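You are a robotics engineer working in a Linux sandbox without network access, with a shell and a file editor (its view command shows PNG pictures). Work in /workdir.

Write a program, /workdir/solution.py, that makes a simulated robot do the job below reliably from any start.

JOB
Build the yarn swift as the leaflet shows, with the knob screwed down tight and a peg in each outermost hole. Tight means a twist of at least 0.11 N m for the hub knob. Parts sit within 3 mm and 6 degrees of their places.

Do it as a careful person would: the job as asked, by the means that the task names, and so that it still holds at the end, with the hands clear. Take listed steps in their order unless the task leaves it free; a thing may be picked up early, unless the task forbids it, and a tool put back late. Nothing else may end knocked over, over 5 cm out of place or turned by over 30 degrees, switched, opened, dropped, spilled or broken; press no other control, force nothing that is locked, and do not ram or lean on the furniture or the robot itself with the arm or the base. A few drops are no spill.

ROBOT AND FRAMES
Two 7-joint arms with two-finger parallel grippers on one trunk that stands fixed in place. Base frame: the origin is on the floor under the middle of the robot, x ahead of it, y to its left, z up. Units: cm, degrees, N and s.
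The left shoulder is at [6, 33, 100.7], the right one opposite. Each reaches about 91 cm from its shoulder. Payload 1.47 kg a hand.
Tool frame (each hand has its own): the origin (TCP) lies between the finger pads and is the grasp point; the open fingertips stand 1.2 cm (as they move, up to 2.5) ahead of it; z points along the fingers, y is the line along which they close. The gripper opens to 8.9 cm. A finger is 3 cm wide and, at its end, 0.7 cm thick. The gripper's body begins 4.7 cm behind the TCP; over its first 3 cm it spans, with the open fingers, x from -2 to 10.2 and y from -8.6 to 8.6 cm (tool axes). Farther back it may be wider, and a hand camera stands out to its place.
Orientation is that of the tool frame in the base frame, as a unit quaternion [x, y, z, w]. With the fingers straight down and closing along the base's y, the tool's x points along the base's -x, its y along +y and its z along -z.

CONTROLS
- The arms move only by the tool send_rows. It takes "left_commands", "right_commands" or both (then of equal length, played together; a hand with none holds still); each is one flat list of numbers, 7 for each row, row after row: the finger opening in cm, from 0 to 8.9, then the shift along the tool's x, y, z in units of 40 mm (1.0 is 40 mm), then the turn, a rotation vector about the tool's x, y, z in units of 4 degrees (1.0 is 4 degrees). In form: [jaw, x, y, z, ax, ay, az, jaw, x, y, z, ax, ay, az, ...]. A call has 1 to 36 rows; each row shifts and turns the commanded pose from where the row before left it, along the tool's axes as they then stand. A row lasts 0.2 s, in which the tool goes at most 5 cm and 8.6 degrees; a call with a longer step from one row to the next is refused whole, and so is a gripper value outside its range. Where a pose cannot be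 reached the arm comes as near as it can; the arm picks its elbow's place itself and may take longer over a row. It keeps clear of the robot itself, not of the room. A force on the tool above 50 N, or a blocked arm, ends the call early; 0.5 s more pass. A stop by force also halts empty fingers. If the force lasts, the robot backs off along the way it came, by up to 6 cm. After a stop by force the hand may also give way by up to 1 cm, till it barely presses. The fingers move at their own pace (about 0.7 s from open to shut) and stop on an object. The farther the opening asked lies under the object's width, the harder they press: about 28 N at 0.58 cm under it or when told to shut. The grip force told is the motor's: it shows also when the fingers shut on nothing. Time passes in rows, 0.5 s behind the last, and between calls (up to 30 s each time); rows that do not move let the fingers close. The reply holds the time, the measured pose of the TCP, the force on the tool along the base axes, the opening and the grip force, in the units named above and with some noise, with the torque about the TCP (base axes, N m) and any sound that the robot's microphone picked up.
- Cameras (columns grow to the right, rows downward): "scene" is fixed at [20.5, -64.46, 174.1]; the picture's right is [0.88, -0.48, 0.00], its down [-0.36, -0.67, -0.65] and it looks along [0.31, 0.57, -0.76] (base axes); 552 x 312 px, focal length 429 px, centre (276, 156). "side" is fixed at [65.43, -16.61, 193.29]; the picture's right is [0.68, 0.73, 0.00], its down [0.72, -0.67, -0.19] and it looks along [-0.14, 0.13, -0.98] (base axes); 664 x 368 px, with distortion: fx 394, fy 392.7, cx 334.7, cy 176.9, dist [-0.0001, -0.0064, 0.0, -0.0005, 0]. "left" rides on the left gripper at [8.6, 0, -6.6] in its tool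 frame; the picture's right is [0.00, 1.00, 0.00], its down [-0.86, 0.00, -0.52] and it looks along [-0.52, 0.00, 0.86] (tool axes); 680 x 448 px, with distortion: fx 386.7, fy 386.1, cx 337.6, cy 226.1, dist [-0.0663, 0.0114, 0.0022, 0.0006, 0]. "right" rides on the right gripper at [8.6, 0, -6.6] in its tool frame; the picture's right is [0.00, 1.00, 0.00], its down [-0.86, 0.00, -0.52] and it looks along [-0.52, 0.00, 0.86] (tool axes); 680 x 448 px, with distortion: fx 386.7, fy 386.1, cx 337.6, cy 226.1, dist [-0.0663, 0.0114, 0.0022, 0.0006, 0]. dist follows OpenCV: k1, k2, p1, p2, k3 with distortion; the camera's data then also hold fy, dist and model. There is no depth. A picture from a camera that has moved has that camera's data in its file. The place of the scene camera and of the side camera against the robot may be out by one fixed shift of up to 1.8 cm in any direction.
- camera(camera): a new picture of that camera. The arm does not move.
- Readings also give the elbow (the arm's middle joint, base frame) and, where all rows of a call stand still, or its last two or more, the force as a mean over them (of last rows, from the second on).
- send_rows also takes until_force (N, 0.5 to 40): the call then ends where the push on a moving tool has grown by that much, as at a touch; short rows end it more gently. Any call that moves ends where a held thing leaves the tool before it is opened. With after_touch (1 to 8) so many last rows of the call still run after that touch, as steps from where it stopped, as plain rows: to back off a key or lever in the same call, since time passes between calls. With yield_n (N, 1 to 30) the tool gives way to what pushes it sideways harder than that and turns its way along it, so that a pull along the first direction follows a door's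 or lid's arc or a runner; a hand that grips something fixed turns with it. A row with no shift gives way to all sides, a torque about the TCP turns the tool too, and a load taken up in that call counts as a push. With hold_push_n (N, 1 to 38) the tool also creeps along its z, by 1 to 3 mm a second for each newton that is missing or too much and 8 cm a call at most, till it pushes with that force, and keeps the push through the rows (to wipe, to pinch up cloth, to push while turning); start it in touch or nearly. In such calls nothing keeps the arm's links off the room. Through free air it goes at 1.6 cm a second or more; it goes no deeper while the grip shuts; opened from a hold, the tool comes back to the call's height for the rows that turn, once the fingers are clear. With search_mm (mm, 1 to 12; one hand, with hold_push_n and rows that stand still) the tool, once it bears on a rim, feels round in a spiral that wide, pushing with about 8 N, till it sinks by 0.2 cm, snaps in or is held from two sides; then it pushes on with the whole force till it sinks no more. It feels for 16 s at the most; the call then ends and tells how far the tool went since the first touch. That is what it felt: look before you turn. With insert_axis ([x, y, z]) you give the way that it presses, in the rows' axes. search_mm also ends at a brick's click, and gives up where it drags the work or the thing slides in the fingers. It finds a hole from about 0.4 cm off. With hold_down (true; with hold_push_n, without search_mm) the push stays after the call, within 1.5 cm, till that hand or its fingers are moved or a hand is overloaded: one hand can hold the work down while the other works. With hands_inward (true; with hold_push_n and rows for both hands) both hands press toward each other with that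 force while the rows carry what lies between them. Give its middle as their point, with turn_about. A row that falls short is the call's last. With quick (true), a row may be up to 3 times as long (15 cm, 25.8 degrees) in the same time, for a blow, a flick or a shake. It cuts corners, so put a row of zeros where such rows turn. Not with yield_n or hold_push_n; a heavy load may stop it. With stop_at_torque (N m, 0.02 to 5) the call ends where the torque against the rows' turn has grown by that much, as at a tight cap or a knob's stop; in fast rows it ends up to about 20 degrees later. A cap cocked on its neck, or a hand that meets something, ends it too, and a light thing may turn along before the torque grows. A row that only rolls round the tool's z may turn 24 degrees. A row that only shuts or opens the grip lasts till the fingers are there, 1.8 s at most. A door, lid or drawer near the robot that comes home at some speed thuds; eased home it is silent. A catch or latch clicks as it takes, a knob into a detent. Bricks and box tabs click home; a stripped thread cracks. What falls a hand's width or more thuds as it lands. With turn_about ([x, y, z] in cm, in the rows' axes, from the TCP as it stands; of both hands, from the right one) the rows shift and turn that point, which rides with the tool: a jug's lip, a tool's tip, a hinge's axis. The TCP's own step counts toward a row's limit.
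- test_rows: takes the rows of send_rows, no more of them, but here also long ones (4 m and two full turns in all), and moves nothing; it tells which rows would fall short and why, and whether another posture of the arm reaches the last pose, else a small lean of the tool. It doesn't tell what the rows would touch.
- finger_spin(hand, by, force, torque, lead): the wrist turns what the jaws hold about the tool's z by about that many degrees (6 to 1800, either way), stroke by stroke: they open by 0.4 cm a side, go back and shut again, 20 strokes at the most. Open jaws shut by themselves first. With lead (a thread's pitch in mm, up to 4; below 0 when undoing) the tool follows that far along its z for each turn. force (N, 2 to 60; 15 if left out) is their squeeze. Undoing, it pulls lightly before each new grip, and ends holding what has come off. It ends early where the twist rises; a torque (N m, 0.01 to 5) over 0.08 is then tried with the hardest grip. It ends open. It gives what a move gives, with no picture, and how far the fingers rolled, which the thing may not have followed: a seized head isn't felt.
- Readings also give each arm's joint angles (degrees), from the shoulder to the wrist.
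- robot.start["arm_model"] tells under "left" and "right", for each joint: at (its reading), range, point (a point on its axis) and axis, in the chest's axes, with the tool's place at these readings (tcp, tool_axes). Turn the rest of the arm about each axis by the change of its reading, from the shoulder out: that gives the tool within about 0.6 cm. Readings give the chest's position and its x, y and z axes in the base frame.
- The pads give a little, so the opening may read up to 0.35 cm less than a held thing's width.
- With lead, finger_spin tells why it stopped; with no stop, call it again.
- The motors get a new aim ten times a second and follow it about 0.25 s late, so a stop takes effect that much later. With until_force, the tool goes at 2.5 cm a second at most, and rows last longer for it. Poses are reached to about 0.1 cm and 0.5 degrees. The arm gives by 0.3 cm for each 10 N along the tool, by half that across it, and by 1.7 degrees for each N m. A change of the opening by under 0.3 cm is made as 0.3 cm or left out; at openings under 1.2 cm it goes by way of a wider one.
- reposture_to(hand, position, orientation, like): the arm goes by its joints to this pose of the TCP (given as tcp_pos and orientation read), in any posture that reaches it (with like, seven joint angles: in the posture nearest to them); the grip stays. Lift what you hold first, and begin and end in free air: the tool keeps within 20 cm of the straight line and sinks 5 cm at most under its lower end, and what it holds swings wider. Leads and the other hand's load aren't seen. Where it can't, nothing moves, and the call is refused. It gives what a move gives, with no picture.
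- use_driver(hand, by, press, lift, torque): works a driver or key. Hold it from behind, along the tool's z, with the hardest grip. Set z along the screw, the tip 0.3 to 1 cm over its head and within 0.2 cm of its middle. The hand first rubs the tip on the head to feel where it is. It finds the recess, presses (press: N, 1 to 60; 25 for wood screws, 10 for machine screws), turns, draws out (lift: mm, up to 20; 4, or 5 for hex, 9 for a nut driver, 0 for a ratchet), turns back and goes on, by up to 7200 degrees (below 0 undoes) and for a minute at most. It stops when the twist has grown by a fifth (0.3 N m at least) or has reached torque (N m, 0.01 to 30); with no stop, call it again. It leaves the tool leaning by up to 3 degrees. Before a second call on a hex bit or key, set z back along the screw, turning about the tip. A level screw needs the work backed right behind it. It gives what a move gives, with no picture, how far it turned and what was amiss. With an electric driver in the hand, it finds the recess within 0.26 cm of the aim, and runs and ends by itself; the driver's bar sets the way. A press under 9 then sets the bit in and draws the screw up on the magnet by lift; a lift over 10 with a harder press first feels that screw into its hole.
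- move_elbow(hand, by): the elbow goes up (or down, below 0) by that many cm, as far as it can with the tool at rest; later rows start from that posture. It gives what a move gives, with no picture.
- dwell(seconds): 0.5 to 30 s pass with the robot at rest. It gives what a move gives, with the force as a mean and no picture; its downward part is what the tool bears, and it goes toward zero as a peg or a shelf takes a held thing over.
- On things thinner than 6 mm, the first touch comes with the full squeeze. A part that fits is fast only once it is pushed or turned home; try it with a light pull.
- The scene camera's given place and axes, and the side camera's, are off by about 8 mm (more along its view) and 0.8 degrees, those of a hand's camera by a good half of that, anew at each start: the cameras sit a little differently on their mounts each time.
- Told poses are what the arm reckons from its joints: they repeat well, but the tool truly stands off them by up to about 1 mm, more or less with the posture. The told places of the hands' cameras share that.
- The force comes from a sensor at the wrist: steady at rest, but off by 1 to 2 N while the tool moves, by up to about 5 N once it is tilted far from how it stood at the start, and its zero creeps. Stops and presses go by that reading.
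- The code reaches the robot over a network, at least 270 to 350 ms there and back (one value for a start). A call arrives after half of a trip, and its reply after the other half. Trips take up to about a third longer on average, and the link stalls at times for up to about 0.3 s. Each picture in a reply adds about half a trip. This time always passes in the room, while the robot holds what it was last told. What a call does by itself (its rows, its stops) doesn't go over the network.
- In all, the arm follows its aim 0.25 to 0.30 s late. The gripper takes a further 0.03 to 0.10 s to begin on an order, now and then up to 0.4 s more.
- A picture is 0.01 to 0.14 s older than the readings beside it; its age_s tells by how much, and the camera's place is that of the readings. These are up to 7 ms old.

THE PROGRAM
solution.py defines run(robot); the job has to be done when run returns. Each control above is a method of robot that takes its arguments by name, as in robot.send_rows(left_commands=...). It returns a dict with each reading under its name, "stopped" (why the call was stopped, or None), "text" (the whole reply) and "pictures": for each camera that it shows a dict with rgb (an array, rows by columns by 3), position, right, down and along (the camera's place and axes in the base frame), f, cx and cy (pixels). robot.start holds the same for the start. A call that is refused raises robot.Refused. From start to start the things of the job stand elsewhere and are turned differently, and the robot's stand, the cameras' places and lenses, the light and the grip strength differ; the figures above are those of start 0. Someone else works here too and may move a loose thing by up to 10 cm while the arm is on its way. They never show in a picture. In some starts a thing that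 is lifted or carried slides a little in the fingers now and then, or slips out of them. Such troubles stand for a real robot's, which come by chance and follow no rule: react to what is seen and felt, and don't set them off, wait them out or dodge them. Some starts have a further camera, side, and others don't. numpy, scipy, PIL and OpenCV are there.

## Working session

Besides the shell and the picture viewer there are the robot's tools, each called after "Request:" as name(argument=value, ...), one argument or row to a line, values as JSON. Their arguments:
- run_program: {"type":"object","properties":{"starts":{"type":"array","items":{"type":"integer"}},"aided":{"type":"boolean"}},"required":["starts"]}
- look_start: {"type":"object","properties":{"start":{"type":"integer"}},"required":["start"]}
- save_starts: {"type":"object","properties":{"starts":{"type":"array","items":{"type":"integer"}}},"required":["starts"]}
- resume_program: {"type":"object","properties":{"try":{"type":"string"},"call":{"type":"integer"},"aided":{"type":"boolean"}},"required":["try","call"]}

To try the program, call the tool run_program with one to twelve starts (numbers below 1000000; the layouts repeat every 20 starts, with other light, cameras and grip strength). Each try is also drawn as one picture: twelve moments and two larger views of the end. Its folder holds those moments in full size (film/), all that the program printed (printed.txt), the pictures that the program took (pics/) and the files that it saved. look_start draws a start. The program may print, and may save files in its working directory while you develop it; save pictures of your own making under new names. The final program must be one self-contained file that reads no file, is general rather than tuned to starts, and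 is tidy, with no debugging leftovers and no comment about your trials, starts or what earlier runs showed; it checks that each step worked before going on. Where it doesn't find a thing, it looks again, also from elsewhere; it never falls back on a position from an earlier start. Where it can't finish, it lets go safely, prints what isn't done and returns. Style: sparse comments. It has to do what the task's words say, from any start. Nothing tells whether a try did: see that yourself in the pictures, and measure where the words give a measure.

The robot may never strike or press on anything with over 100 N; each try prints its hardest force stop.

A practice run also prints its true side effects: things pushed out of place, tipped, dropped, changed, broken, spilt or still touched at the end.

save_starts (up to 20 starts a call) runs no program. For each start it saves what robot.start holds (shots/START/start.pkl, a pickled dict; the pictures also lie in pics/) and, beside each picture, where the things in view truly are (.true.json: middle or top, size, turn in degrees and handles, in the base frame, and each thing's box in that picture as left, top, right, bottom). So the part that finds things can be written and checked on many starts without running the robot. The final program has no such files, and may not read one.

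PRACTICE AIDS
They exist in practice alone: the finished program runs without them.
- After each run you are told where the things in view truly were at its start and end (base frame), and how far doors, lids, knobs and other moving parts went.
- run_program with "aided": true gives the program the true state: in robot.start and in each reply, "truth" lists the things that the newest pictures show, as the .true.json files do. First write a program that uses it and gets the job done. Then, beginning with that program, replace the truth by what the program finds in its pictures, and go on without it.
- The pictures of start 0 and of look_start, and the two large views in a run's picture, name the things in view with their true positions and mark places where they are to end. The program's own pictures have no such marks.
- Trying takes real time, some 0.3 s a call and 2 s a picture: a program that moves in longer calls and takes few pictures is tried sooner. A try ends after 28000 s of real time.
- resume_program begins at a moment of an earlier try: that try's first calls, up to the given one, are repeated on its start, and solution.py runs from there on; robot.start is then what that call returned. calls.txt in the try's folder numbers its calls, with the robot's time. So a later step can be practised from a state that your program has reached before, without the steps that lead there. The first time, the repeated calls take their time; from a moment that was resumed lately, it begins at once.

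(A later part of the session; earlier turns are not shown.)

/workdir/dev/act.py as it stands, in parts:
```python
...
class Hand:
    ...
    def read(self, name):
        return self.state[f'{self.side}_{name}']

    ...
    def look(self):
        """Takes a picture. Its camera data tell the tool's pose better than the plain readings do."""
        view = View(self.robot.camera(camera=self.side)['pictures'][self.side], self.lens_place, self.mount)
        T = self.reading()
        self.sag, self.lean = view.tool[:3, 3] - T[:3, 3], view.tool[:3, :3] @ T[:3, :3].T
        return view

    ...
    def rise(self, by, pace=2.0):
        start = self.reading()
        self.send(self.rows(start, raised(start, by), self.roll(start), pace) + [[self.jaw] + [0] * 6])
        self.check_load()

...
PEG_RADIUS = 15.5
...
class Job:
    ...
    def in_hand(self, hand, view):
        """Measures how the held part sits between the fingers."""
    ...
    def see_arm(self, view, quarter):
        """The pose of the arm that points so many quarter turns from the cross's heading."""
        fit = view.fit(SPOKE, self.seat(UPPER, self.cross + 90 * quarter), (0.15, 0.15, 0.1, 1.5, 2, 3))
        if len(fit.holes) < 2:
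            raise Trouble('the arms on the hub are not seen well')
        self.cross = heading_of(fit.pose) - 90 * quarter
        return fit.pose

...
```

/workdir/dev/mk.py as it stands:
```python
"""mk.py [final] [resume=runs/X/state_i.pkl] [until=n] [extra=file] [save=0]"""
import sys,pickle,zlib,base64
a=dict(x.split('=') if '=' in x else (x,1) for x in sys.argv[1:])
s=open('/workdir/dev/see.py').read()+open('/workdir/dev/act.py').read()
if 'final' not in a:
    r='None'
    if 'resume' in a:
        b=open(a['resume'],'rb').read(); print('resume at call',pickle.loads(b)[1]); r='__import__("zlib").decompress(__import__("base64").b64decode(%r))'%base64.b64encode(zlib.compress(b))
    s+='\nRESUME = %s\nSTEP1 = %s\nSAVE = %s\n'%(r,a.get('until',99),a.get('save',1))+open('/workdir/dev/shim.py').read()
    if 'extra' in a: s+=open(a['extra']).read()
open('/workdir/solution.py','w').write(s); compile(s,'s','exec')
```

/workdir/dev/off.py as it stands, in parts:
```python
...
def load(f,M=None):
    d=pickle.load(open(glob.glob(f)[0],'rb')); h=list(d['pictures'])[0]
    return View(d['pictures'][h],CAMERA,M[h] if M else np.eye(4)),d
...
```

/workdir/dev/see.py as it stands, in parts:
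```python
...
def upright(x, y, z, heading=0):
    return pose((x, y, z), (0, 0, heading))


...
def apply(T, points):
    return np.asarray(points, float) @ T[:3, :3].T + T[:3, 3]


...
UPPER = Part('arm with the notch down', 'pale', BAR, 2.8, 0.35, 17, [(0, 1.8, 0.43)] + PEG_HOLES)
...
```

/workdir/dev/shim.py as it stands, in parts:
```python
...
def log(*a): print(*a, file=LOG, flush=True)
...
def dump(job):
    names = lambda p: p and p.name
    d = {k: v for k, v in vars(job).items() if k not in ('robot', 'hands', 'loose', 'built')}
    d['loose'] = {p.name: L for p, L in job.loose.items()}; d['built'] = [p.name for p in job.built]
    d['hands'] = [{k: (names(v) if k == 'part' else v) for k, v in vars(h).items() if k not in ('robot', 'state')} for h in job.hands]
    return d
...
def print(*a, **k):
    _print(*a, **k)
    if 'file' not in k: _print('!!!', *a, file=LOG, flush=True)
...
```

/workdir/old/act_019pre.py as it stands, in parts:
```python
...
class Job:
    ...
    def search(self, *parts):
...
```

```bash
cd /workdir; cat dev/shim.py; grep -n -E '^ *#2(8[0-9]|9[0-9]) |^ *#30[0-2] ' runs/032_start48/log.txt | head -3; awk '/#283 /{on=1} /#301 /{on=0} on' runs/032_start48/log.txt | sed -E 's/ +/ /g' | cut -c1-260
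```

```text
# ---- development shim ----
import pickle, time, traceback, os
np.set_printoptions(precision=2, suppress=True, linewidth=200)
LOG = open('log.txt', 'w')
def log(*a): print(*a, file=LOG, flush=True)
class Spy:
    def __init__(s, r): s.r = r; s.start = r.start; s.Refused = r.Refused; s.n = CALL0; s.truth = {}; s.clock = 0
    def __getattr__(s, k):
        f = getattr(s.r, k)
        def g(**kw):
            out = f(**kw); s.n += 1; s.clock = out.get('clock', s.clock)
            if k == 'camera': s.seen = out.get('truth'); s.pic = out['pictures'][kw['camera']]
            elif k != 'test_rows':
                h = kw.get('hand') or ('left' if 'left_commands' in kw else 'right')
                n = len(kw.get(h + '_commands', [])) // 7
                if out['stopped'] and 'FORCE' not in out['stopped'] and not any(w in out['stopped'] for w in ('force on the tool changed', 'it sank', 'twist at')): log('!!! ODD STOP', out['stopped'][:200])
                if out.get('sound') or out.get('sounds') or 'thud' in out['text'] or 'crack' in out['text']: log('!!! SOUND', [l[:100] for l in out['text'].splitlines() if 'sound' in l or 'thud' in l or 'crack' in l])
                log(f'  #{s.n} {s.clock:.0f}s {k[:6]} {h[0]} n={n}', out[h + '_tcp_pos'], 'F', out[h + '_force'], 'open', out[h + '_opening'], 'j', [round(a) for a in out[h + '_joint angles']], {a: out[a] for a in ('fingers rolled', 'strokes') if a in out} or '', 'STOP ' + out['stopped'].replace('the force on the tool changed by as much as was asked','FORCE')[:150 if 'search_mm' in kw or k[0] == 'f' else 45] if out['stopped'] else '')
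            return out
        return g
def fmt(T): return f'{T[:3,3]} hd {heading_of(T):.1f} tilt {min(tilt_of(T),180-tilt_of(T)):.1f}'
TRUE = {'foot': 'foot', 'spacer': 'spacer', 'washer': 'washer', 'knob': 'knob', 'peg': 'peg'}
def truth(part, T):
    c = [t for t in SPY.seen or [] if TRUE.get(part.name, 'swift arm') in t['name']]
    if not c: return ''
    t = min(c, key=lambda t: norm(np.array(t['centre'][:2]) - T[:2, 3]))
    return f"true {t['centre'][:2]} z {t['foot_top_z'][0]} yaw {t['yaw']} tilt {t['tilt']}"
_look = Hand.look
def look(self):
    v = _look(self); v.n = SPY.n
    fr = traceback.extract_stack()[-2]
    log(f'#{SPY.n} look {self.side[0]} in {fr.name}', fmt(v.tool))
    if self.part and SPY.seen:
        c = [t for t in SPY.seen if TRUE.get(self.part.name, 'swift arm') in t['name']]
        if c:
            t = min(c, key=lambda t: norm(t['centre'] - v.tool[:3, 3])); log('    HELD', self.part.name[-6:], apply(inv(v.tool), t['centre']), 'tilt', t['tilt'])
    if SAVE:
        pic = dict(SPY.pic); pic['rgb'] = cv2.imencode('.png', pic['rgb'])[1]
        pickle.dump(dict(pic=pic, mount=self.mount, lens_place=self.lens_place, truth=SPY.seen, where=fr.name, side=self.side, part=self.part and self.part.name, held=self.held, opening=self.read('opening'), hub=JOB.hub, floor=JOB.floor, cross=JOB.cross), open(f'v_{SPY.n:04d}.pkl', 'wb'))
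    return v
Hand.look = look
_fit = View.fit
def fit(self, part, T, sigma, gate=0.8):
    f = _fit(self, part, T, sigma, gate); st = [x.name for x in traceback.extract_stack()[-6:-1]]; who = st[-2] if st[-1] == 'fit_loose' else st[-1]
    if who not in ('find', 'find_arms', 'calibrate', 'fit_any_way', '<listcomp>'):
        D = inv(T) @ f.pose
        log(f'    {who} {part.name[-6:]} {fmt(f.pose)} d {D[:3,3]} {rotvec(D)} sc {f.score:.0f} su {f.support:.2f} h {len(f.holes)}', truth(part, f.pose))
    return f
View.fit = fit
_any = View.fit_any_way
def fit_any_way(self, part, xy, floor):
    f = _any(self, part, xy, floor); log(f'    any_way {part.name} seed {xy} {fmt(f.pose)} axis {f.pose[:3,2]} sc {f.score:.0f} su {f.support:.2f}', truth(part, f.pose)); return f
View.fit_any_way = fit_any_way
_solve = solve
def solve(residual, sigma, *a, **k):
    x, e = _solve(residual, sigma, *a, **k)
    if residual.__name__ == 'scatter': log('    calib', x, 'std %.3f' % e.std())
    return x, e
_survey = Job.survey
def survey(self, *a, **k):
    _survey(self, *a, **k); log('board', fmt(self.board))
    for p, L in self.loose.items(): log('   ', p.name, [fmt(T) for T in L])
Job.survey = survey
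_touch = Job.touch_foot
def touch_foot(self, *a):
    T = _touch(self, *a); log('    touched floor', fmt(T)); return T
Job.touch_foot = touch_foot
def dump(job):
    names = lambda p: p and p.name
    d = {k: v for k, v in vars(job).items() if k not in ('robot', 'hands', 'loose', 'built')}
    d['loose'] = {p.name: L for p, L in job.loose.items()}; d['built'] = [p.name for p in job.built]
    d['hands'] = [{k: (names(v) if k == 'part' else v) for k, v in vars(h).items() if k not in ('robot', 'state')} for h in job.hands]
    return d
_attempt = Job.attempt
STEP = -1
def attempt(self, name, step, done):
    global STEP
    STEP += 1
    if STEP < STEP0: return True
    if STEP >= STEP1: return False
    log(f'=== step {STEP} {name} at call {SPY.n}')
    pickle.dump((STEP, SPY.n, dump(self)), open(f'state_{STEP}.pkl', 'wb'))
    return _attempt(self, name, step, done)
Job.attempt = attempt
_overview = Job.overview
def overview(self):
    v = _overview(self); log('    overview hub', fmt(self.hub), 'cross %.1f' % self.cross, self.pegged); return v
Job.overview = overview
_swing = Job.swing
def swing(self, turn):
    log('    SWING', turn); _swing(self, turn)
Job.swing = swing
_feel = Job.feel_top
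def feel_top(self, *a):
    z = _feel(self, *a); log('    felt top %.2f' % z); return z
Job.feel_top = feel_top
_print = print
def print(*a, **k):
    _print(*a, **k)
    if 'file' not in k: _print('!!!', *a, file=LOG, flush=True)
STEP0 = CALL0 = VERBOSE = 0
def run(robot):
    global SPY, JOB, STEP0, CALL0
    if RESUME: STEP0, CALL0, d = pickle.loads(RESUME)
    SPY = Spy(robot)
    if RESUME:
        SPY.start = {**SPY.r.dwell(seconds=0.5), 'pictures': {h: dict(position=[0, 0, 0], right=[1, 0, 0], down=[0, 1, 0], along=[0, 0, 1]) for h in ('left', 'right')}, 'chest position': [0, 0, 100.7], 'arm_model': {'left': {'point': [[6, 33, 0]]}, 'right': {'point': [[6, -33, 0]]}}}; SPY.n += 1
    JOB = job = Job(SPY)
    if RESUME:
        P = {p.name: p for p in job.loose}
        for h, v in zip(job.hands, d.pop('hands')): h.lens_place = CAMERA; vars(h).update(v); h.part = P.get(h.part)
        job.loose = {P[k]: v for k, v in d.pop('loose').items()}; job.built = {P[k] for k in d.pop('built')}
        vars(job).update(d); job.tight = job.tight or STEP0 > 5
    t = time.time()
    try: job.build()
    except Exception: log('!!!', traceback.format_exc()[-600:]); print(traceback.format_exc().splitlines()[-1])
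    print('calls', SPY.n, 'clock %.0f' % SPY.clock, 'real %.0f' % (time.time() - t))
# forced drops: DROPS = [(part name, share of the first long carry)], each used once
DROPS = []
_send = Hand.send
def send(self, rows, **stops):
    st = [x.name for x in traceback.extract_stack()[-6:-1]]
    if self.part and DROPS and DROPS[0][0] in self.part.name and 'travel' in st and ('fit_peg' == st[-3] or 'put_on_post' == st[-3]):
        i = int(len(rows) * DROPS.pop(0)[1]); log('    FORCED DROP at row', i, 'of', len(rows))
        _send(self, rows[:i] + [[6.5] + r[1:] for r in rows[i:i + 3]], **stops)
        _send(self, [[6.5] + [0] * 6] * 3); _send(self, [[0] * 7])
        return True
    return _send(self, rows, **stops)
Hand.send = send
620:  #280 743s send_r r n=2 [63.85, -21.32, 88.84] F [0.6, 0.5, -0.2] open 3.88 j [12, 27, 0, 93, 0, 60, -39]  
621:  #281 747s send_r r n=12 [63.85, -21.29, 85.31] F [0.6, 0.6, -0.1] open 3.88 j [12, 30, 0, 96, 0, 55, -39]  
622:  #282 748s send_r r n=1 [63.85, -21.29, 85.34] F [0.5, 0.7, 0.2] open 2.03 j [12, 30, 0, 96, 0, 55, -39]  
 #283 750s send_r r n=5 [63.84, -21.33, 88.37] F [0.4, 0.8, -0.5] open 2.03 j [12, 28, 0, 94, 0, 59, -39] 
#284 look r in pick [ 63.92 -21.43 88.29] hd 50.1 tilt 0.1
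 HELD peg [ 0.09 -0.08 5.19] tilt 0
 in_hand peg [ 63.93 -21.46 78.33] hd 50.1 tilt 0.4 d [-0.02 -0.06 -0.05] [-0.55 0.11 -0. ] sc 259 su 0.59 h 0 true [63.9, -21.3] z 78.4 yaw 89.0 tilt 0
 in_hand peg [ 63.91 -21.49 78.28] hd 50.1 tilt 0.4 d [-0.46 -0.07 -0.1 ] [-0.56 -0.11 0. ] sc 271 su 0.62 h 0 true [63.9, -21.3] z 78.4 yaw 89.0 tilt 0
 in_hand peg [ 63.91 -21.49 78.28] hd 50.1 tilt 0.3 d [-0.06 -0.07 -0.5 ] [-0.56 -0.07 0. ] sc 270 su 0.61 h 0 true [63.9, -21.3] z 78.4 yaw 89.0 tilt 0
 in_hand peg [ 63.9 -21.51 78.26] hd 50.1 tilt 0.4 d [ 0.32 -0.07 -0.12] [-0.56 -0.12 0. ] sc 273 su 0.62 h 0 true [63.9, -21.3] z 78.4 yaw 89.0 tilt 0
 in_hand peg [ 63.9 -21.51 78.26] hd 50.1 tilt 0.4 d [-0.08 -0.07 0.28] [-0.56 -0.16 0. ] sc 274 su 0.62 h 0 true [63.9, -21.3] z 78.4 yaw 89.0 tilt 0
 in_hand peg [ 63.91 -21.51 78.16] hd 50.1 tilt 1.2 d [-0.07 -0.08 -0.22] [-0.6 -1.23 -0. ] sc 280 su 0.64 h 0 true [63.9, -21.3] z 78.4 yaw 89.0 tilt 0
 #285 754s send_r r n=12 [43.82, -9.46, 94.2] F [0.7, 0.4, -0.3] open 2.03 j [27, -3, 5, 124, 0, 58, 42] 
#286 look r in align [43.94 -9.61 94.18] hd -10.6 tilt 0.1
 HELD peg [-0.07 -0.09 5.18] tilt 0
 in_hand peg [43.94 -9.65 84.24] hd -10.6 tilt 0.3 d [-0.02 0. 0.01] [ 0.08 -0.07 -0. ] sc 290 su 0.66 h 0 true [43.9, -9.5] z 84.2 yaw 29.0 tilt 0
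 in_hand peg [43.96 -9.65 84.26] hd -10.6 tilt 0.3 d [-0.4 0. 0.03] [ 0.08 -0.02 -0. ] sc 283 su 0.64 h 0 true [43.9, -9.5] z 84.2 yaw 29.0 tilt 0
 in_hand peg [43.95 -9.65 84.26] hd -10.6 tilt 0.3 d [-0. 0. -0.36] [0.08 0.01 0. ] sc 283 su 0.64 h 0 true [43.9, -9.5] z 84.2 yaw 29.0 tilt 0
 in_hand peg [43.94 -9.65 84.25] hd -10.6 tilt 0.3 d [0.39 0. 0.02] [ 0.09 -0.01 -0. ] sc 290 su 0.66 h 0 true [43.9, -9.5] z 84.2 yaw 29.0 tilt 0
 in_hand peg [43.94 -9.65 84.24] hd -10.6 tilt 0.3 d [-0.01 0.01 0.42] [ 0.15 -0.07 -0. ] sc 278 su 0.63 h 0 true [43.9, -9.5] z 84.2 yaw 29.0 tilt 0
 in_hand peg [43.95 -9.65 84.26] hd -10.6 tilt 0.3 d [-0. 0. 0.04] [ 0.1 0.07 -0. ] sc 290 su 0.65 h 0 true [43.9, -9.5] z 84.2 yaw 29.0 tilt 0
 see_arm he hub [46.98 5.51 80.45] hd -102.2 tilt 0.2 d [ 0.09 0.25 -0.05] [ 0.21 -0.06 -1.63] sc 681 su 0.43 h 3 true [46.8, 5.7] z 80.5 yaw -13.0 tilt 0
 #287 757s send_r r n=2 [43.55, -9.49, 93.01] F [0.6, 0.7, -0.3] open 2.03 j [27, -3, 5, 127, 1, 56, 42] 
#288 look r in align [43.61 -9.63 93.01] hd -10.9 tilt 0.6
 HELD peg [-0.06 -0.16 5.21] tilt 0
 in_hand peg [43.6 -9.57 83.05] hd -10.9 tilt 0.2 d [-0.01 0.01 -0.01] [ 0.03 -0.01 -0. ] sc 271 su 0.61 h 0 true [43.6, -9.4] z 83.1 yaw 28.0 tilt 0
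 in_hand peg [43.61 -9.57 83.05] hd -10.9 tilt 0.2 d [-0.4 0.01 -0.01] [ 0.04 -0.05 -0. ] sc 271 su 0.61 h 0 true [43.6, -9.4] z 83.1 yaw 28.0 tilt 0
 in_hand peg [43.6 -9.57 83.05] hd -10.9 tilt 0.2 d [-0.01 0.01 -0.41] [ 0.03 -0.02 -0. ] sc 271 su 0.61 h 0 true [43.6, -9.4] z 83.1 yaw 28.0 tilt 0
 in_hand peg [43.59 -9.56 83.04] hd -10.9 tilt 0.2 d [ 0.38 0.01 -0.03] [ 0.08 -0.06 -0. ] sc 283 su 0.64 h 0 true [43.6, -9.4] z 83.1 yaw 28.0 tilt 0
 in_hand peg [43.6 -9.56 83.05] hd -10.9 tilt 0.3 d [-0.01 0.01 0.38] [ 0.11 -0.06 -0. ] sc 271 su 0.61 h 0 true [43.6, -9.4] z 83.1 yaw 28.0 tilt 0
 in_hand peg [43.61 -9.56 83.02] hd -10.9 tilt 0.4 d [-0. 0.02 -0.04] [ 0.13 -0.32 0. ] sc 286 su 0.65 h 0 true [43.6, -9.4] z 83.1 yaw 28.0 tilt 0
 see_arm he hub [46.84 5.55 80.44] hd -102.0 tilt 0.0 d [ 0.07 0.11 -0.06] [-0.01 0.04 0.15] sc 709 su 0.43 h 3 true [46.8, 5.7] z 80.5 yaw -13.0 tilt 0
 #289 763s send_r r n=28 [43.65, -9.52, 91.38] F [0.3, 0.0, 0.9] open 2.03 j [27, -2, 5, 128, 1, 53, 42] STOP stopped in row 24 (right hand): FORCE; the co
#290 look r in insert_peg [43.71 -9.68 91.39] hd -10.9 tilt 0.6
 HELD peg [-0.05 -0.12 5.19] tilt 0
 in_hand peg [43.69 -9.63 81.42] hd -10.9 tilt 0.0 d [-0.01 -0.01 -0.01] [-0.07 -0. 0. ] sc 273 su 0.62 h 0 true [43.7, -9.5] z 81.4 yaw 28.0 tilt 0
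 in_hand peg [43.68 -9.62 81.4 ] hd -10.9 tilt 0.1 d [-0.42 -0. -0.03] [ 0.01 -0.08 -0. ] sc 273 su 0.62 h 0 true [43.7, -9.5] z 81.4 yaw 28.0 tilt 0
 in_hand peg [43.67 -9.62 81.4 ] hd -10.9 tilt 0.1 d [-0.03 -0. -0.43] [ 0.01 -0.05 -0. ] sc 273 su 0.62 h 0 true [43.7, -9.5] z 81.4 yaw 28.0 tilt 0
 in_hand peg [43.66 -9.62 81.38] hd -10.9 tilt 0.1 d [ 0.35 0. -0.05] [ 0.04 -0.05 -0. ] sc 272 su 0.62 h 0 true [43.7, -9.5] z 81.4 yaw 28.0 tilt 0
 in_hand peg [43.68 -9.63 81.4 ] hd -10.9 tilt 0.0 d [-0.03 -0.01 0.37] [-0.05 -0.07 0. ] sc 272 su 0.62 h 0 true [43.7, -9.5] z 81.4 yaw 28.0 tilt 0
 in_hand peg [43.69 -9.63 81.39] hd -10.9 tilt 0.2 d [-0.01 -0.01 -0.04] [-0.07 -0.22 -0. ] sc 273 su 0.62 h 0 true [43.7, -9.5] z 81.4 yaw 28.0 tilt 0
 see_arm he hub [46.81 5.57 80.47] hd -101.6 tilt 2.8 d [ 0.05 0.08 -0.03] [0.41 2.81 0.42] sc 721 su 0.41 h 2 true [46.8, 5.7] z 80.5 yaw -12.0 tilt 0
 #291 766s send_r r n=5 [43.63, -9.45, 93.2] F [1.0, 1.9, -4.0] open 2.03 j [27, -3, 5, 126, 1, 56, 42] 
#292 look r in align [43.7 -9.59 93.19] hd -10.9 tilt 0.6
 HELD peg [-0.08 0.18 5.28] tilt 4
 in_hand peg [ 43.51 -10.14 83.17] hd -11.0 tilt 3.8 d [-0.06 -0.62 -0.05] [-3.91 0.27 -0.01] sc 236 su 0.54 h 0 true [43.6, -9.7] z 83.1 yaw 28.0 tilt 4
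 in_hand peg [ 43.47 -10.14 83.11] hd -10.9 tilt 3.8 d [-0.49 -0.62 -0.11] [-3.94 -0.02 0. ] sc 237 su 0.54 h 0 true [43.6, -9.7] z 83.1 yaw 28.0 tilt 4
 in_hand peg [ 43.47 -10.13 83.11] hd -10.9 tilt 3.8 d [-0.09 -0.62 -0.5 ] [-3.9 0.01 -0. ] sc 236 su 0.54 h 0 true [43.6, -9.7] z 83.1 yaw 28.0 tilt 4
 in_hand peg [ 43.46 -10.13 83.1 ] hd -10.9 tilt 3.8 d [ 0.3 -0.62 -0.12] [-3.9 -0.03 0. ] sc 236 su 0.54 h 0 true [43.6, -9.7] z 83.1 yaw 28.0 tilt 4
 in_hand peg [ 43.46 -10.13 83.1 ] hd -10.9 tilt 3.8 d [-0.1 -0.62 0.28] [-3.93 -0.06 0. ] sc 237 su 0.54 h 0 true [43.6, -9.7] z 83.1 yaw 28.0 tilt 4
 in_hand peg [ 43.47 -10.14 83.13] hd -11.0 tilt 3.9 d [-0.09 -0.62 -0.09] [-3.98 0.18 0. ] sc 245 su 0.56 h 0 true [43.6, -9.7] z 83.1 yaw 28.0 tilt 4
 see_arm he hub [46.58 5.14 80.66] hd -103.8 tilt 6.1 d [ 0.53 -0.07 0.16] [-3.77 -4.82 -2.32] sc 542 su 0.35 h 2 true [46.7, 5.0] z 80.7 yaw -12.0 tilt 4
 #293 768s send_r r n=3 [42.99, -9.72, 94.79] F [0.6, 0.7, -0.7] open 2.03 j [27, -7, 4, 129, 4, 55, 39] 
#294 look r in align [43.02 -9.86 94.73] hd -10.3 tilt 4.3
 HELD peg [-0.2 0.87 5.28] tilt 10
 in_hand peg [ 43.13 -10.44 84.69] hd -10.3 tilt 4.1 d [ 0.18 -0.62 -0.01] [-3.97 0.07 -0. ] sc 88 su 0.20 h 0 true [42.8, -10.3] z 84.4 yaw 28.0 tilt 10
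 in_hand peg [ 43.09 -10.45 84.66] hd -10.3 tilt 4.2 d [-0.26 -0.63 -0.04] [-4.08 0.02 -0. ] sc 89 su 0.20 h 0 true [42.8, -10.3] z 84.4 yaw 28.0 tilt 10
 in_hand peg [ 43.01 -10.46 84.62] hd -10.3 tilt 4.4 d [ 0.07 -0.65 -0.48] [-4.25 0.07 -0. ] sc 91 su 0.21 h 0 true [42.8, -10.3] z 84.4 yaw 28.0 tilt 10
 in_hand peg [ 42.84 -10.47 84.51] hd -10.3 tilt 4.8 d [ 0.3 -0.7 -0.19] [-4.65 0.08 -0. ] sc 93 su 0.22 h 0 true [42.8, -10.3] z 84.4 yaw 28.0 tilt 10
 in_hand peg [ 42.97 -10.46 84.58] hd -10.3 tilt 4.5 d [ 0.02 -0.67 0.29] [-4.38 0.04 -0. ] sc 91 su 0.21 h 0 true [42.8, -10.3] z 84.4 yaw 28.0 tilt 10
 in_hand peg [ 42.64 -11.26 84.73] hd -10.5 tilt 10.2 d [-0.15 -1.52 0.03] [-9.99 1.53 0. ] sc 218 su 0.51 h 0 true [42.8, -10.3] z 84.4 yaw 28.0 tilt 10
 see_arm he hub [46.98 6.29 80.46] hd -104.2 tilt 1.0 d [-0.69 0.07 -0.04] [ 0.76 -0.65 -0.44] sc 618 su 0.45 h 2 true [46.1, 3.2] z 80.5 yaw -14.0 tilt 0
!!! SOUND ['heard: thud']
 #295 771s send_r r n=3 [42.93, -8.88, 93.33] F [0.7, 0.8, -0.6] open 2.03 j [28, -10, 2, 137, 15, 44, 30] 
#296 look r in align [42.99 -9.03 93.27] hd -10.5 tilt 14.4
 HELD peg [-0.14 0.8 5.33] tilt 0
 in_hand peg [43.07 -8.72 83.14] hd -10.3 tilt 0.2 d [-0.02 0.01 -0.02] [0.15 0.04 0. ] sc 222 su 0.52 h 0 true [43.1, -8.5] z 83.2 yaw 28.0 tilt 0
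 in_hand peg [43.06 -8.72 83.13] hd -10.3 tilt 0.2 d [-0.42 0. -0.03] [-0.06 -0.06 0. ] sc 227 su 0.53 h 0 true [43.1, -8.5] z 83.2 yaw 28.0 tilt 0
 in_hand peg [43.06 -8.72 83.13] hd -10.3 tilt 0.2 d [-0.03 0. -0.43] [-0.05 -0.02 0. ] sc 227 su 0.53 h 0 true [43.1, -8.5] z 83.2 yaw 28.0 tilt 0
 in_hand peg [43.03 -8.71 83.11] hd -10.3 tilt 0.2 d [ 0.35 0.01 -0.05] [-0.04 -0.05 0. ] sc 227 su 0.53 h 0 true [43.1, -8.5] z 83.2 yaw 28.0 tilt 0
 in_hand peg [43.03 -8.69 83.06] hd -10.3 tilt 0.3 d [-0.06 0.03 0.3 ] [0.38 0.02 0. ] sc 192 su 0.45 h 0 true [43.1, -8.5] z 83.2 yaw 28.0 tilt 0
 in_hand peg [43.05 -8.72 83.06] hd -10.3 tilt 0.5 d [-0.04 0. -0.1 ] [-0.17 -0.61 -0. ] sc 230 su 0.54 h 0 true [43.1, -8.5] z 83.2 yaw 28.0 tilt 0
 see_arm he hub [46.99 6.3 80.47] hd -104.3 tilt 0.9 d [-0.7 0.07 -0.03] [ 0.69 -0.53 -0.09] sc 686 su 0.57 h 2 true [46.1, 3.2] z 80.5 yaw -14.0 tilt 0
 #297 773s send_r r n=2 [42.96, -8.86, 93.37] F [0.7, 0.7, -0.7] open 2.03 j [28, -10, 2, 137, 15, 43, 30] 
#298 look r in align [43.03 -9.01 93.31] hd -11.0 tilt 14.9
 HELD peg [-0.19 0.85 5.26] tilt 0
 in_hand peg [43.13 -8.65 83.17] hd -10.8 tilt 0.2 d [-0.01 -0.03 -0.01] [-0.31 -0.07 0. ] sc 241 su 0.56 h 0 true [43.1, -8.5] z 83.2 yaw 28.0 tilt 0
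 in_hand peg [43.13 -8.65 83.16] hd -10.8 tilt 0.1 d [-0.41 -0.03 -0.02] [-0.33 -0.14 0. ] sc 242 su 0.56 h 0 true [43.1, -8.5] z 83.2 yaw 28.0 tilt 0
 in_hand peg [43.12 -8.65 83.16] hd -10.8 tilt 0.1 d [-0.02 -0.03 -0.42] [-0.32 -0.1 0. ] sc 242 su 0.56 h 0 true [43.1, -8.5] z 83.2 yaw 28.0 tilt 0
 in_hand peg [43.1 -8.64 83.14] hd -10.8 tilt 0.1 d [ 0.35 -0.02 -0.04] [-0.34 -0.12 0. ] sc 241 su 0.56 h 0 true [43.1, -8.5] z 83.2 yaw 28.0 tilt 0
 in_hand peg [43.13 -8.65 83.16] hd -10.8 tilt 0.1 d [-0.02 -0.03 0.38] [-0.34 -0.11 0. ] sc 227 su 0.53 h 0 true [43.1, -8.5] z 83.2 yaw 28.0 tilt 0
 in_hand peg [43.13 -8.66 83.02] hd -10.8 tilt 1.4 d [-0.01 -0.04 -0.16] [-0.71 -1.54 -0. ] sc 257 su 0.60 h 0 true [43.1, -8.5] z 83.2 yaw 28.0 tilt 0
 see_arm he hub [46.99 6.31 80.45] hd -104.4 tilt 0.7 d [-0.71 0.07 -0.05] [ 0.52 -0.4 -0.04] sc 706 su 0.60 h 2 true [46.1, 3.2] z 80.5 yaw -14.0 tilt 0
 #299 781s send_r r n=28 [43.04, -8.87, 91.05] F [0.6, 0.7, -0.4] open 2.03 j [28, -8, 2, 139, 16, 39, 29] 
#300 look r in insert_peg [43.1 -9. 91.04] hd -11.0 tilt 14.8
 HELD peg [-0.15 0.87 5.29] tilt 0
 in_hand peg [43.15 -8.65 80.89] hd -10.8 tilt 0.2 d [-0.04 -0.02 -0.02] [-0.12 0.08 -0. ] sc 219 su 0.51 h 0 true [43.2, -8.5] z 80.9 yaw 28.0 tilt 0
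 in_hand peg [43.14 -8.64 80.87] hd -10.8 tilt 0.0 d [-0.45 -0.02 -0.04] [-0.16 -0.03 0. ] sc 221 su 0.52 h 0 true [43.2, -8.5] z 80.9 yaw 28.0 tilt 0
 in_hand peg [43.13 -8.64 80.87] hd -10.8 tilt 0.0 d [-0.06 -0.02 -0.44] [-0.16 0.01 -0. ] sc 221 su 0.52 h 0 true [43.2, -8.5] z 80.9 yaw 28.0 tilt 0
 in_hand peg [43.12 -8.64 80.85] hd -10.8 tilt 0.0 d [ 0.33 -0.02 -0.05] [-0.19 -0.02 0. ] sc 222 su 0.52 h 0 true [43.2, -8.5] z 80.9 yaw 28.0 tilt 0
 in_hand peg [43.12 -8.64 80.85] hd -10.8 tilt 0.0 d [-0.07 -0.02 0.34] [-0.19 -0.06 0. ] sc 222 su 0.52 h 0 true [43.2, -8.5] z 80.9 yaw 28.0 tilt 0
 in_hand peg [43.13 -8.64 80.83] hd -10.8 tilt 0.2 d [-0.06 -0.02 -0.08] [-0.22 -0.33 -0. ] sc 223 su 0.52 h 0 true [43.2, -8.5] z 80.9 yaw 28.0 tilt 0
 see_arm he hub [47. 6.2 80.51] hd -103.6 tilt 1.8 d [-0.61 0.1 0.01] [ 1.39 -1.15 0.73] sc 598 su 0.49 h 1 true [46.1, 3.2] z 80.5 yaw -14.0 tilt 0
!!! Trying to put in peg 4: the arms on the hub are not seen well
```

```bash
cd /workdir; cat > dev/pegs.py <<'EOF'
"""statistics of the peg presses in dev logs"""
import sys,re,glob
rows=[]
for f in sorted(glob.glob('/workdir/runs/0*/log.txt')):
    run=f.split('/')[-2]
    if int(run[:3])<int(sys.argv[1]): continue
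    L=open(f).read().split('\n')
    step=-1
    for i,l in enumerate(L):
        if l.startswith('==='): step=int(l.split()[2])
        if step>=6 and re.match(r'#\d+ look . in (insert_peg|fit_peg)',l):
            press=L[i-1]
            # previous align look
            j=i-2
            while j>0 and not re.match(r'#\d+ look',L[j]): j-=1
            k=i+1
            while k<len(L) and not L[k].lstrip().startswith('#'): k+=1
            def get(a,b):
                ih=[x for x in L[a:b] if 'in_hand' in x]; sa=[x for x in L[a:b] if 'see_arm' in x]
                return ih,sa
            ih,sa=get(i,k); ih0,sa0=get(j,i)
            if not ih or not sa or not sa0: continue
            num=lambda s:[float(x) for x in re.search(r'\[(.*?)\]',s).group(1).split()]
            tz=float(re.search(r' z ([\d.]+)',ih[0]).group(1))
            tilt=float(re.search(r'tilt ([\d.]+)',sa[-1]).group(1))
            d0=re.search(r' d \[(.*?)\] \[(.*?)\]',sa0[-1])
            F=re.search(r'F \[(.*?)\]',press).group(1)
            tool=re.search(r'tilt ([\d.]+)',L[j]).group(1)
            nxt=L[k]
            print(run,step,l.split()[0],'z',tz,'armtilt',tilt,'STOP' if 'STOP' in press else '    ','F',F,'| d0',' '.join(d0.group(1).split()),'| tooltilt',tool,'| next','LETGO' if ' n=1 ' in nxt else 'RETRY')
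EOF
python dev/pegs.py 16 > v/pegs.txt; wc -l v/pegs.txt; grep -c STOP v/pegs.txt; grep -c RETRY v/pegs.txt; grep -E 'STOP|RETRY' v/pegs.txt; echo; awk '{print $5}' v/pegs.txt | sort | uniq -c; awk '{print int($7)}' v/pegs.txt | sort | uniq -c
```

```text
192 v/pegs.txt
9
7
016_start3 8 #251 z 81.3 armtilt 3.3 STOP F -0.9, 0.4, 0.7 | d0 -0.04 0.09 0. | tooltilt 0.3 | next RETRY
016_start5 6 #192 z 81.4 armtilt 1.9 STOP F 0.0, 0.1, 0.6 | d0 0.01 -0.06 0.03 | tooltilt 0.9 | next RETRY
016_start5 9 #282 z 81.4 armtilt 1.9 STOP F 0.1, -0.2, 0.0 | d0 -0.1 -0.02 0.01 | tooltilt 1.2 | next RETRY
018_start11 9 #260 z 81.4 armtilt 1.0 STOP F -0.4, -0.2, -0.7 | d0 -0.04 0.17 -0.03 | tooltilt 0.4 | next LETGO
019_start10 6 #211 z 81.4 armtilt 2.9 STOP F -0.9, -0.7, 0.7 | d0 -0.04 0.15 -0.05 | tooltilt 2.2 | next RETRY
026_start4 8 #412 z 81.3 armtilt 0.1 STOP F 0.0, -0.1, 0.1 | d0 0.07 0.1 -0.05 | tooltilt 1.1 | next LETGO
029_start39 9 #275 z 81.5 armtilt 2.9 STOP F -0.4, 0.7, 0.5 | d0 -0.15 0.1 0.05 | tooltilt 0.9 | next RETRY
032_start48 9 #290 z 81.4 armtilt 2.8 STOP F 0.3, 0.0, 0.9 | d0 0.07 0.11 -0.06 | tooltilt 0.6 | next RETRY
032_start48 9 #300 z 80.9 armtilt 1.8      F 0.6, 0.7, -0.4 | d0 -0.71 0.07 -0.05 | tooltilt 14.9 | next RETRY
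032_start56 8 #303 z 80.9 armtilt 0.6 STOP F -0.5, 1.0, 0.0 | d0 0.04 -0.12 -0.01 | tooltilt 3.6 | next LETGO

      1 80.6
     30 80.7
    101 80.8
     46 80.9
      4 81.0
      2 81.1
      2 81.3
      5 81.4
      1 81.5
    181 0
      6 1
      4 2
      1 3
```

```bash
cd /workdir
python - <<'EOF'
import pickle,numpy as np
np.set_printoptions(precision=5,suppress=True)
d=pickle.load(open('runs/032_start48/v_0290.pkl','rb'))
print(d['held'].tolist(), d['cross'], d['hub'][:3,3], d['floor'])
s=pickle.load(open('runs/032_start48/state_9.pkl','rb'))
print(s[0],s[1],s[2]['cross'],s[2]['pegged'],s[2]['hub'][:3,3])
EOF
grep -n -E 'SWING|overview hub' runs/032_start48/log.txt | tail -12; sed -n 286,292p runs/032_start48/calls.txt | cut -c1-200
```

```text
[[0.9999999221779953, 3.391646444352758e-06, 0.00039450285091072895, -0.02456190959166804], [6.384707523677172e-06, -0.9999712170293771, -0.007587164952802047, 0.054317883374861375], [0.0003944657629657274, 0.007587166881138987, -0.9999711392312676, 9.952920990130366], [0.0, 0.0, 0.0, 1.0]] -282.0389040021049 [46.74672  5.63914 75.29993] 75.33700048805667
9 269 -112.55735748571581 {0, 1, 2} [46.78114  5.62535 75.30703]
791:    overview hub [46.04  3.17 75.31] hd 0.0 tilt 0.0 cross -284.4 {1, 3}
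943:    overview hub [46.04  3.18 75.31] hd 0.0 tilt 0.0 cross -285.0 {1, 2, 3}
954:    overview hub [46.22  3.2  75.32] hd 0.0 tilt 0.0 cross -285.0 {1, 2, 3}
959:    overview hub [46.2   3.22 75.32] hd 0.0 tilt 0.0 cross -285.0 {1, 2, 3}
1032:    overview hub [46.04  3.18 75.31] hd 0.0 tilt 0.0 cross -285.0 {1, 2, 3}
1038:    overview hub [46.02  3.19 75.31] hd 0.0 tilt 0.0 cross -285.0 {1, 2, 3}
1113:    overview hub [46.22  3.23 75.32] hd 0.0 tilt 0.0 cross -285.0 {1, 2, 3}
1118:    overview hub [46.21  3.21 75.31] hd 0.0 tilt 0.0 cross -285.0 {1, 2, 3}
1192:    overview hub [46.06  3.18 75.31] hd 0.0 tilt 0.0 cross -285.0 {1, 2, 3}
1198:    overview hub [46.03  3.17 75.31] hd 0.0 tilt 0.0 cross -285.0 {1, 2, 3}
1273:    overview hub [46.19  3.23 75.32] hd 0.0 tilt 0.0 cross -285.0 {1, 2, 3}
1278:    overview hub [46.21  3.22 75.32] hd 0.0 tilt 0.0 cross -285.0 {1, 2, 3}
286 754.6 s camera
287 756.6 s send_rows
288 756.9 s camera
289 763.2 s send_rows
290 763.5 s camera
291 766.1 s send_rows
292 766.4 s camera
```

```bash
cd /workdir; python - <<'EOF'
import pickle,numpy as np
d=pickle.load(open('runs/032_start48/v_0290.pkl','rb'))
step,n,s=pickle.load(open('runs/032_start48/state_9.pkl','rb'))
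s['cross']=d['cross']; s['hub']=d['hub']; s['pegged']={0,1,3}
s['loose']['peg']=[]
for h in s['hands']:
    if h['side']=='right': h.update(part='peg',held=d['held'],jaw=0,parked=False)
    else: h.update(parked=True)
print(s['hands'][1].keys(), s['loose'].keys())
pickle.dump((9,290,s),open('v/state_jam.pkl','wb'))
EOF
cat > dev/x_jam.py <<'EOF'

def tr():
    t = [(x['name'][:9], x['centre'][:2], x['foot_top_z'][0], x['tilt']) for x in SPY.seen or [] if 'foot' in x['name'] or 'arm' in x['name']]
    return t
def build(self):
    hand = self.hands[1]; k = 2; heading = -10.9
    def aim(view):
        return upright(*apply(self.see_arm(view, k), (PEG_RADIUS, 0, UPPER.height)), heading)
    def depth(tag):
        view = hand.look(); self.in_hand(hand, view)
        m, p = aim(view), view.tool @ hand.held
        log('EXP', tag, 'depth %.2f pin %.2f mouth %.2f' % (m[2, 3] - p[2, 3], p[2, 3], m[2, 3]), 'off', (p - m)[:2, 3], 'F', hand.read('force'), tr())
        return m[2, 3] - p[2, 3]
    depth('start')
    for i in range(6):
        hand.rise(0.3, pace=0.36); depth('rise')
Job.build = build
EOF
python dev/mk.py resume=v/state_jam.pkl extra=dev/x_jam.py
```

```text
dict_keys(['side', 'sign', 'shoulder', 'jaw', 'lens_place', 'mount', 'sag', 'lean', 'part', 'held', 'source', 'parked']) dict_keys(['foot', 'spacer', 'washer', 'arm with the notch up', 'arm with the notch down', 'knob', 'peg'])
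resume at call 290
```

Request:
resume_program(
  try="032_start48",
  call=290,
  aided=true,
)

```text
start 48: the program ran to its end; ended at 779 s after 14 calls; force stops 0; side effects: swift peg4 is still touched; picture: runs/033_start48/film.png
truly, at the start (base frame, cm): swift foot middle [45.5, 17.7, 79.5], turned -119.0 degrees; hub spacer middle [53.1, -5.2, 76.4], turned -86.0 degrees; slip washer middle [46.4, -21.1, 76.3], turned 89.0 degrees; swift arm middle [63.3, 37.0, 76.2], turned 1.0 degrees; swift arm middle [57.1, 44.7, 76.2], turned 179.0 degrees; skein peg middle [56.0, -13.2, 80.1], turned 89.0 degrees; skein peg middle [64.0, -13.3, 80.1], turned 89.0 degrees; skein peg middle [55.9, -21.2, 80.1], turned 89.0 degrees; skein peg middle [63.9, -21.3, 80.1], turned 89.0 degrees; hub knob middle [59.0, -27.9, 76.5], turned -126.0 degrees; swift project board middle [56.2, 11.8, 75.4], turned -91.0 degrees
truly, at the end (base frame, cm): swift foot middle [46.8, 5.7, 79.5], turned -142.0 degrees; hub spacer middle [46.7, 5.7, 79.0], turned -80.0 degrees; slip washer middle [46.8, 5.6, 80.3], turned 43.0 degrees; swift arm middle [46.8, 5.7, 81.4], turned -12.0 degrees; swift arm middle [46.8, 5.7, 81.4], turned 78.0 degrees; skein peg middle [62.0, 2.5, 85.5], turned 142.0 degrees; skein peg middle [31.6, 8.8, 85.5], turned 180.0 degrees; skein peg middle [50.1, 20.8, 85.5], turned -143.0 degrees; skein peg middle [43.6, -9.5, 88.0], turned 28.0 degrees; hub knob middle [46.8, 5.7, 83.7], turned -94.0 degrees; swift project board middle [56.2, 11.7, 75.4], turned -91.0 degrees
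calls 304 clock 778 real 43
```

```bash
cd /workdir; grep -E 'EXP|!!!' runs/033_start48/log.txt | sed -E 's/ +/ /g' | cut -c1-260
```

```text
EXP start depth 0.05 pin 81.41 mouth 81.46 off [0.06 0.06] F [0.5, 0.4, 1.1] [('swift foo', [46.8, 5.7], 75.3, 0), ('swift arm', [46.8, 5.7], 80.5, 0), ('swift arm', [46.8, 5.7], 79.6, 177)]
EXP rise depth 1.03 pin 81.67 mouth 82.70 off [ 0.11 -0.04] F [0.6, 0.5, -0.5] [('swift foo', [46.8, 5.7], 75.3, 0), ('swift arm', [46.8, 5.7], 80.5, 0), ('swift arm', [46.8, 5.7], 80.0, 178)]
EXP rise depth 0.51 pin 81.95 mouth 82.47 off [0.06 0.02] F [0.7, 0.7, -0.3] [('swift foo', [46.8, 5.7], 75.3, 0), ('swift arm', [46.8, 5.7], 80.5, 0), ('swift arm', [46.8, 5.7], 80.2, 179)]
EXP rise depth 0.08 pin 82.26 mouth 82.34 off [0.11 0.01] F [0.5, 0.7, -0.5] [('swift foo', [46.8, 5.7], 75.3, 0), ('swift arm', [46.8, 5.7], 80.5, 0), ('swift arm', [46.8, 5.7], 80.3, 179)]
EXP rise depth -0.37 pin 82.55 mouth 82.18 off [0.11 0.04] F [0.9, 1.0, -0.7] [('swift foo', [46.8, 5.7], 75.3, 0), ('swift arm', [46.8, 5.7], 80.5, 0), ('swift arm', [46.8, 5.7], 80.4, 180)]
EXP rise depth -0.67 pin 82.85 mouth 82.17 off [0.1 0.01] F [0.8, 0.9, -0.6] [('swift foo', [46.8, 5.7], 75.3, 0), ('swift arm', [46.8, 5.7], 80.5, 0), ('swift arm', [46.8, 5.7], 80.4, 180)]
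EXP rise depth -0.95 pin 83.19 mouth 82.24 off [0.08 0.02] F [0.9, 0.8, -0.8] [('swift foo', [46.8, 5.7], 75.3, 0), ('swift arm', [46.8, 5.7], 80.5, 0), ('swift arm', [46.8, 5.7], 80.4, 180)]
!!! calls 304 clock 778 real 43
```

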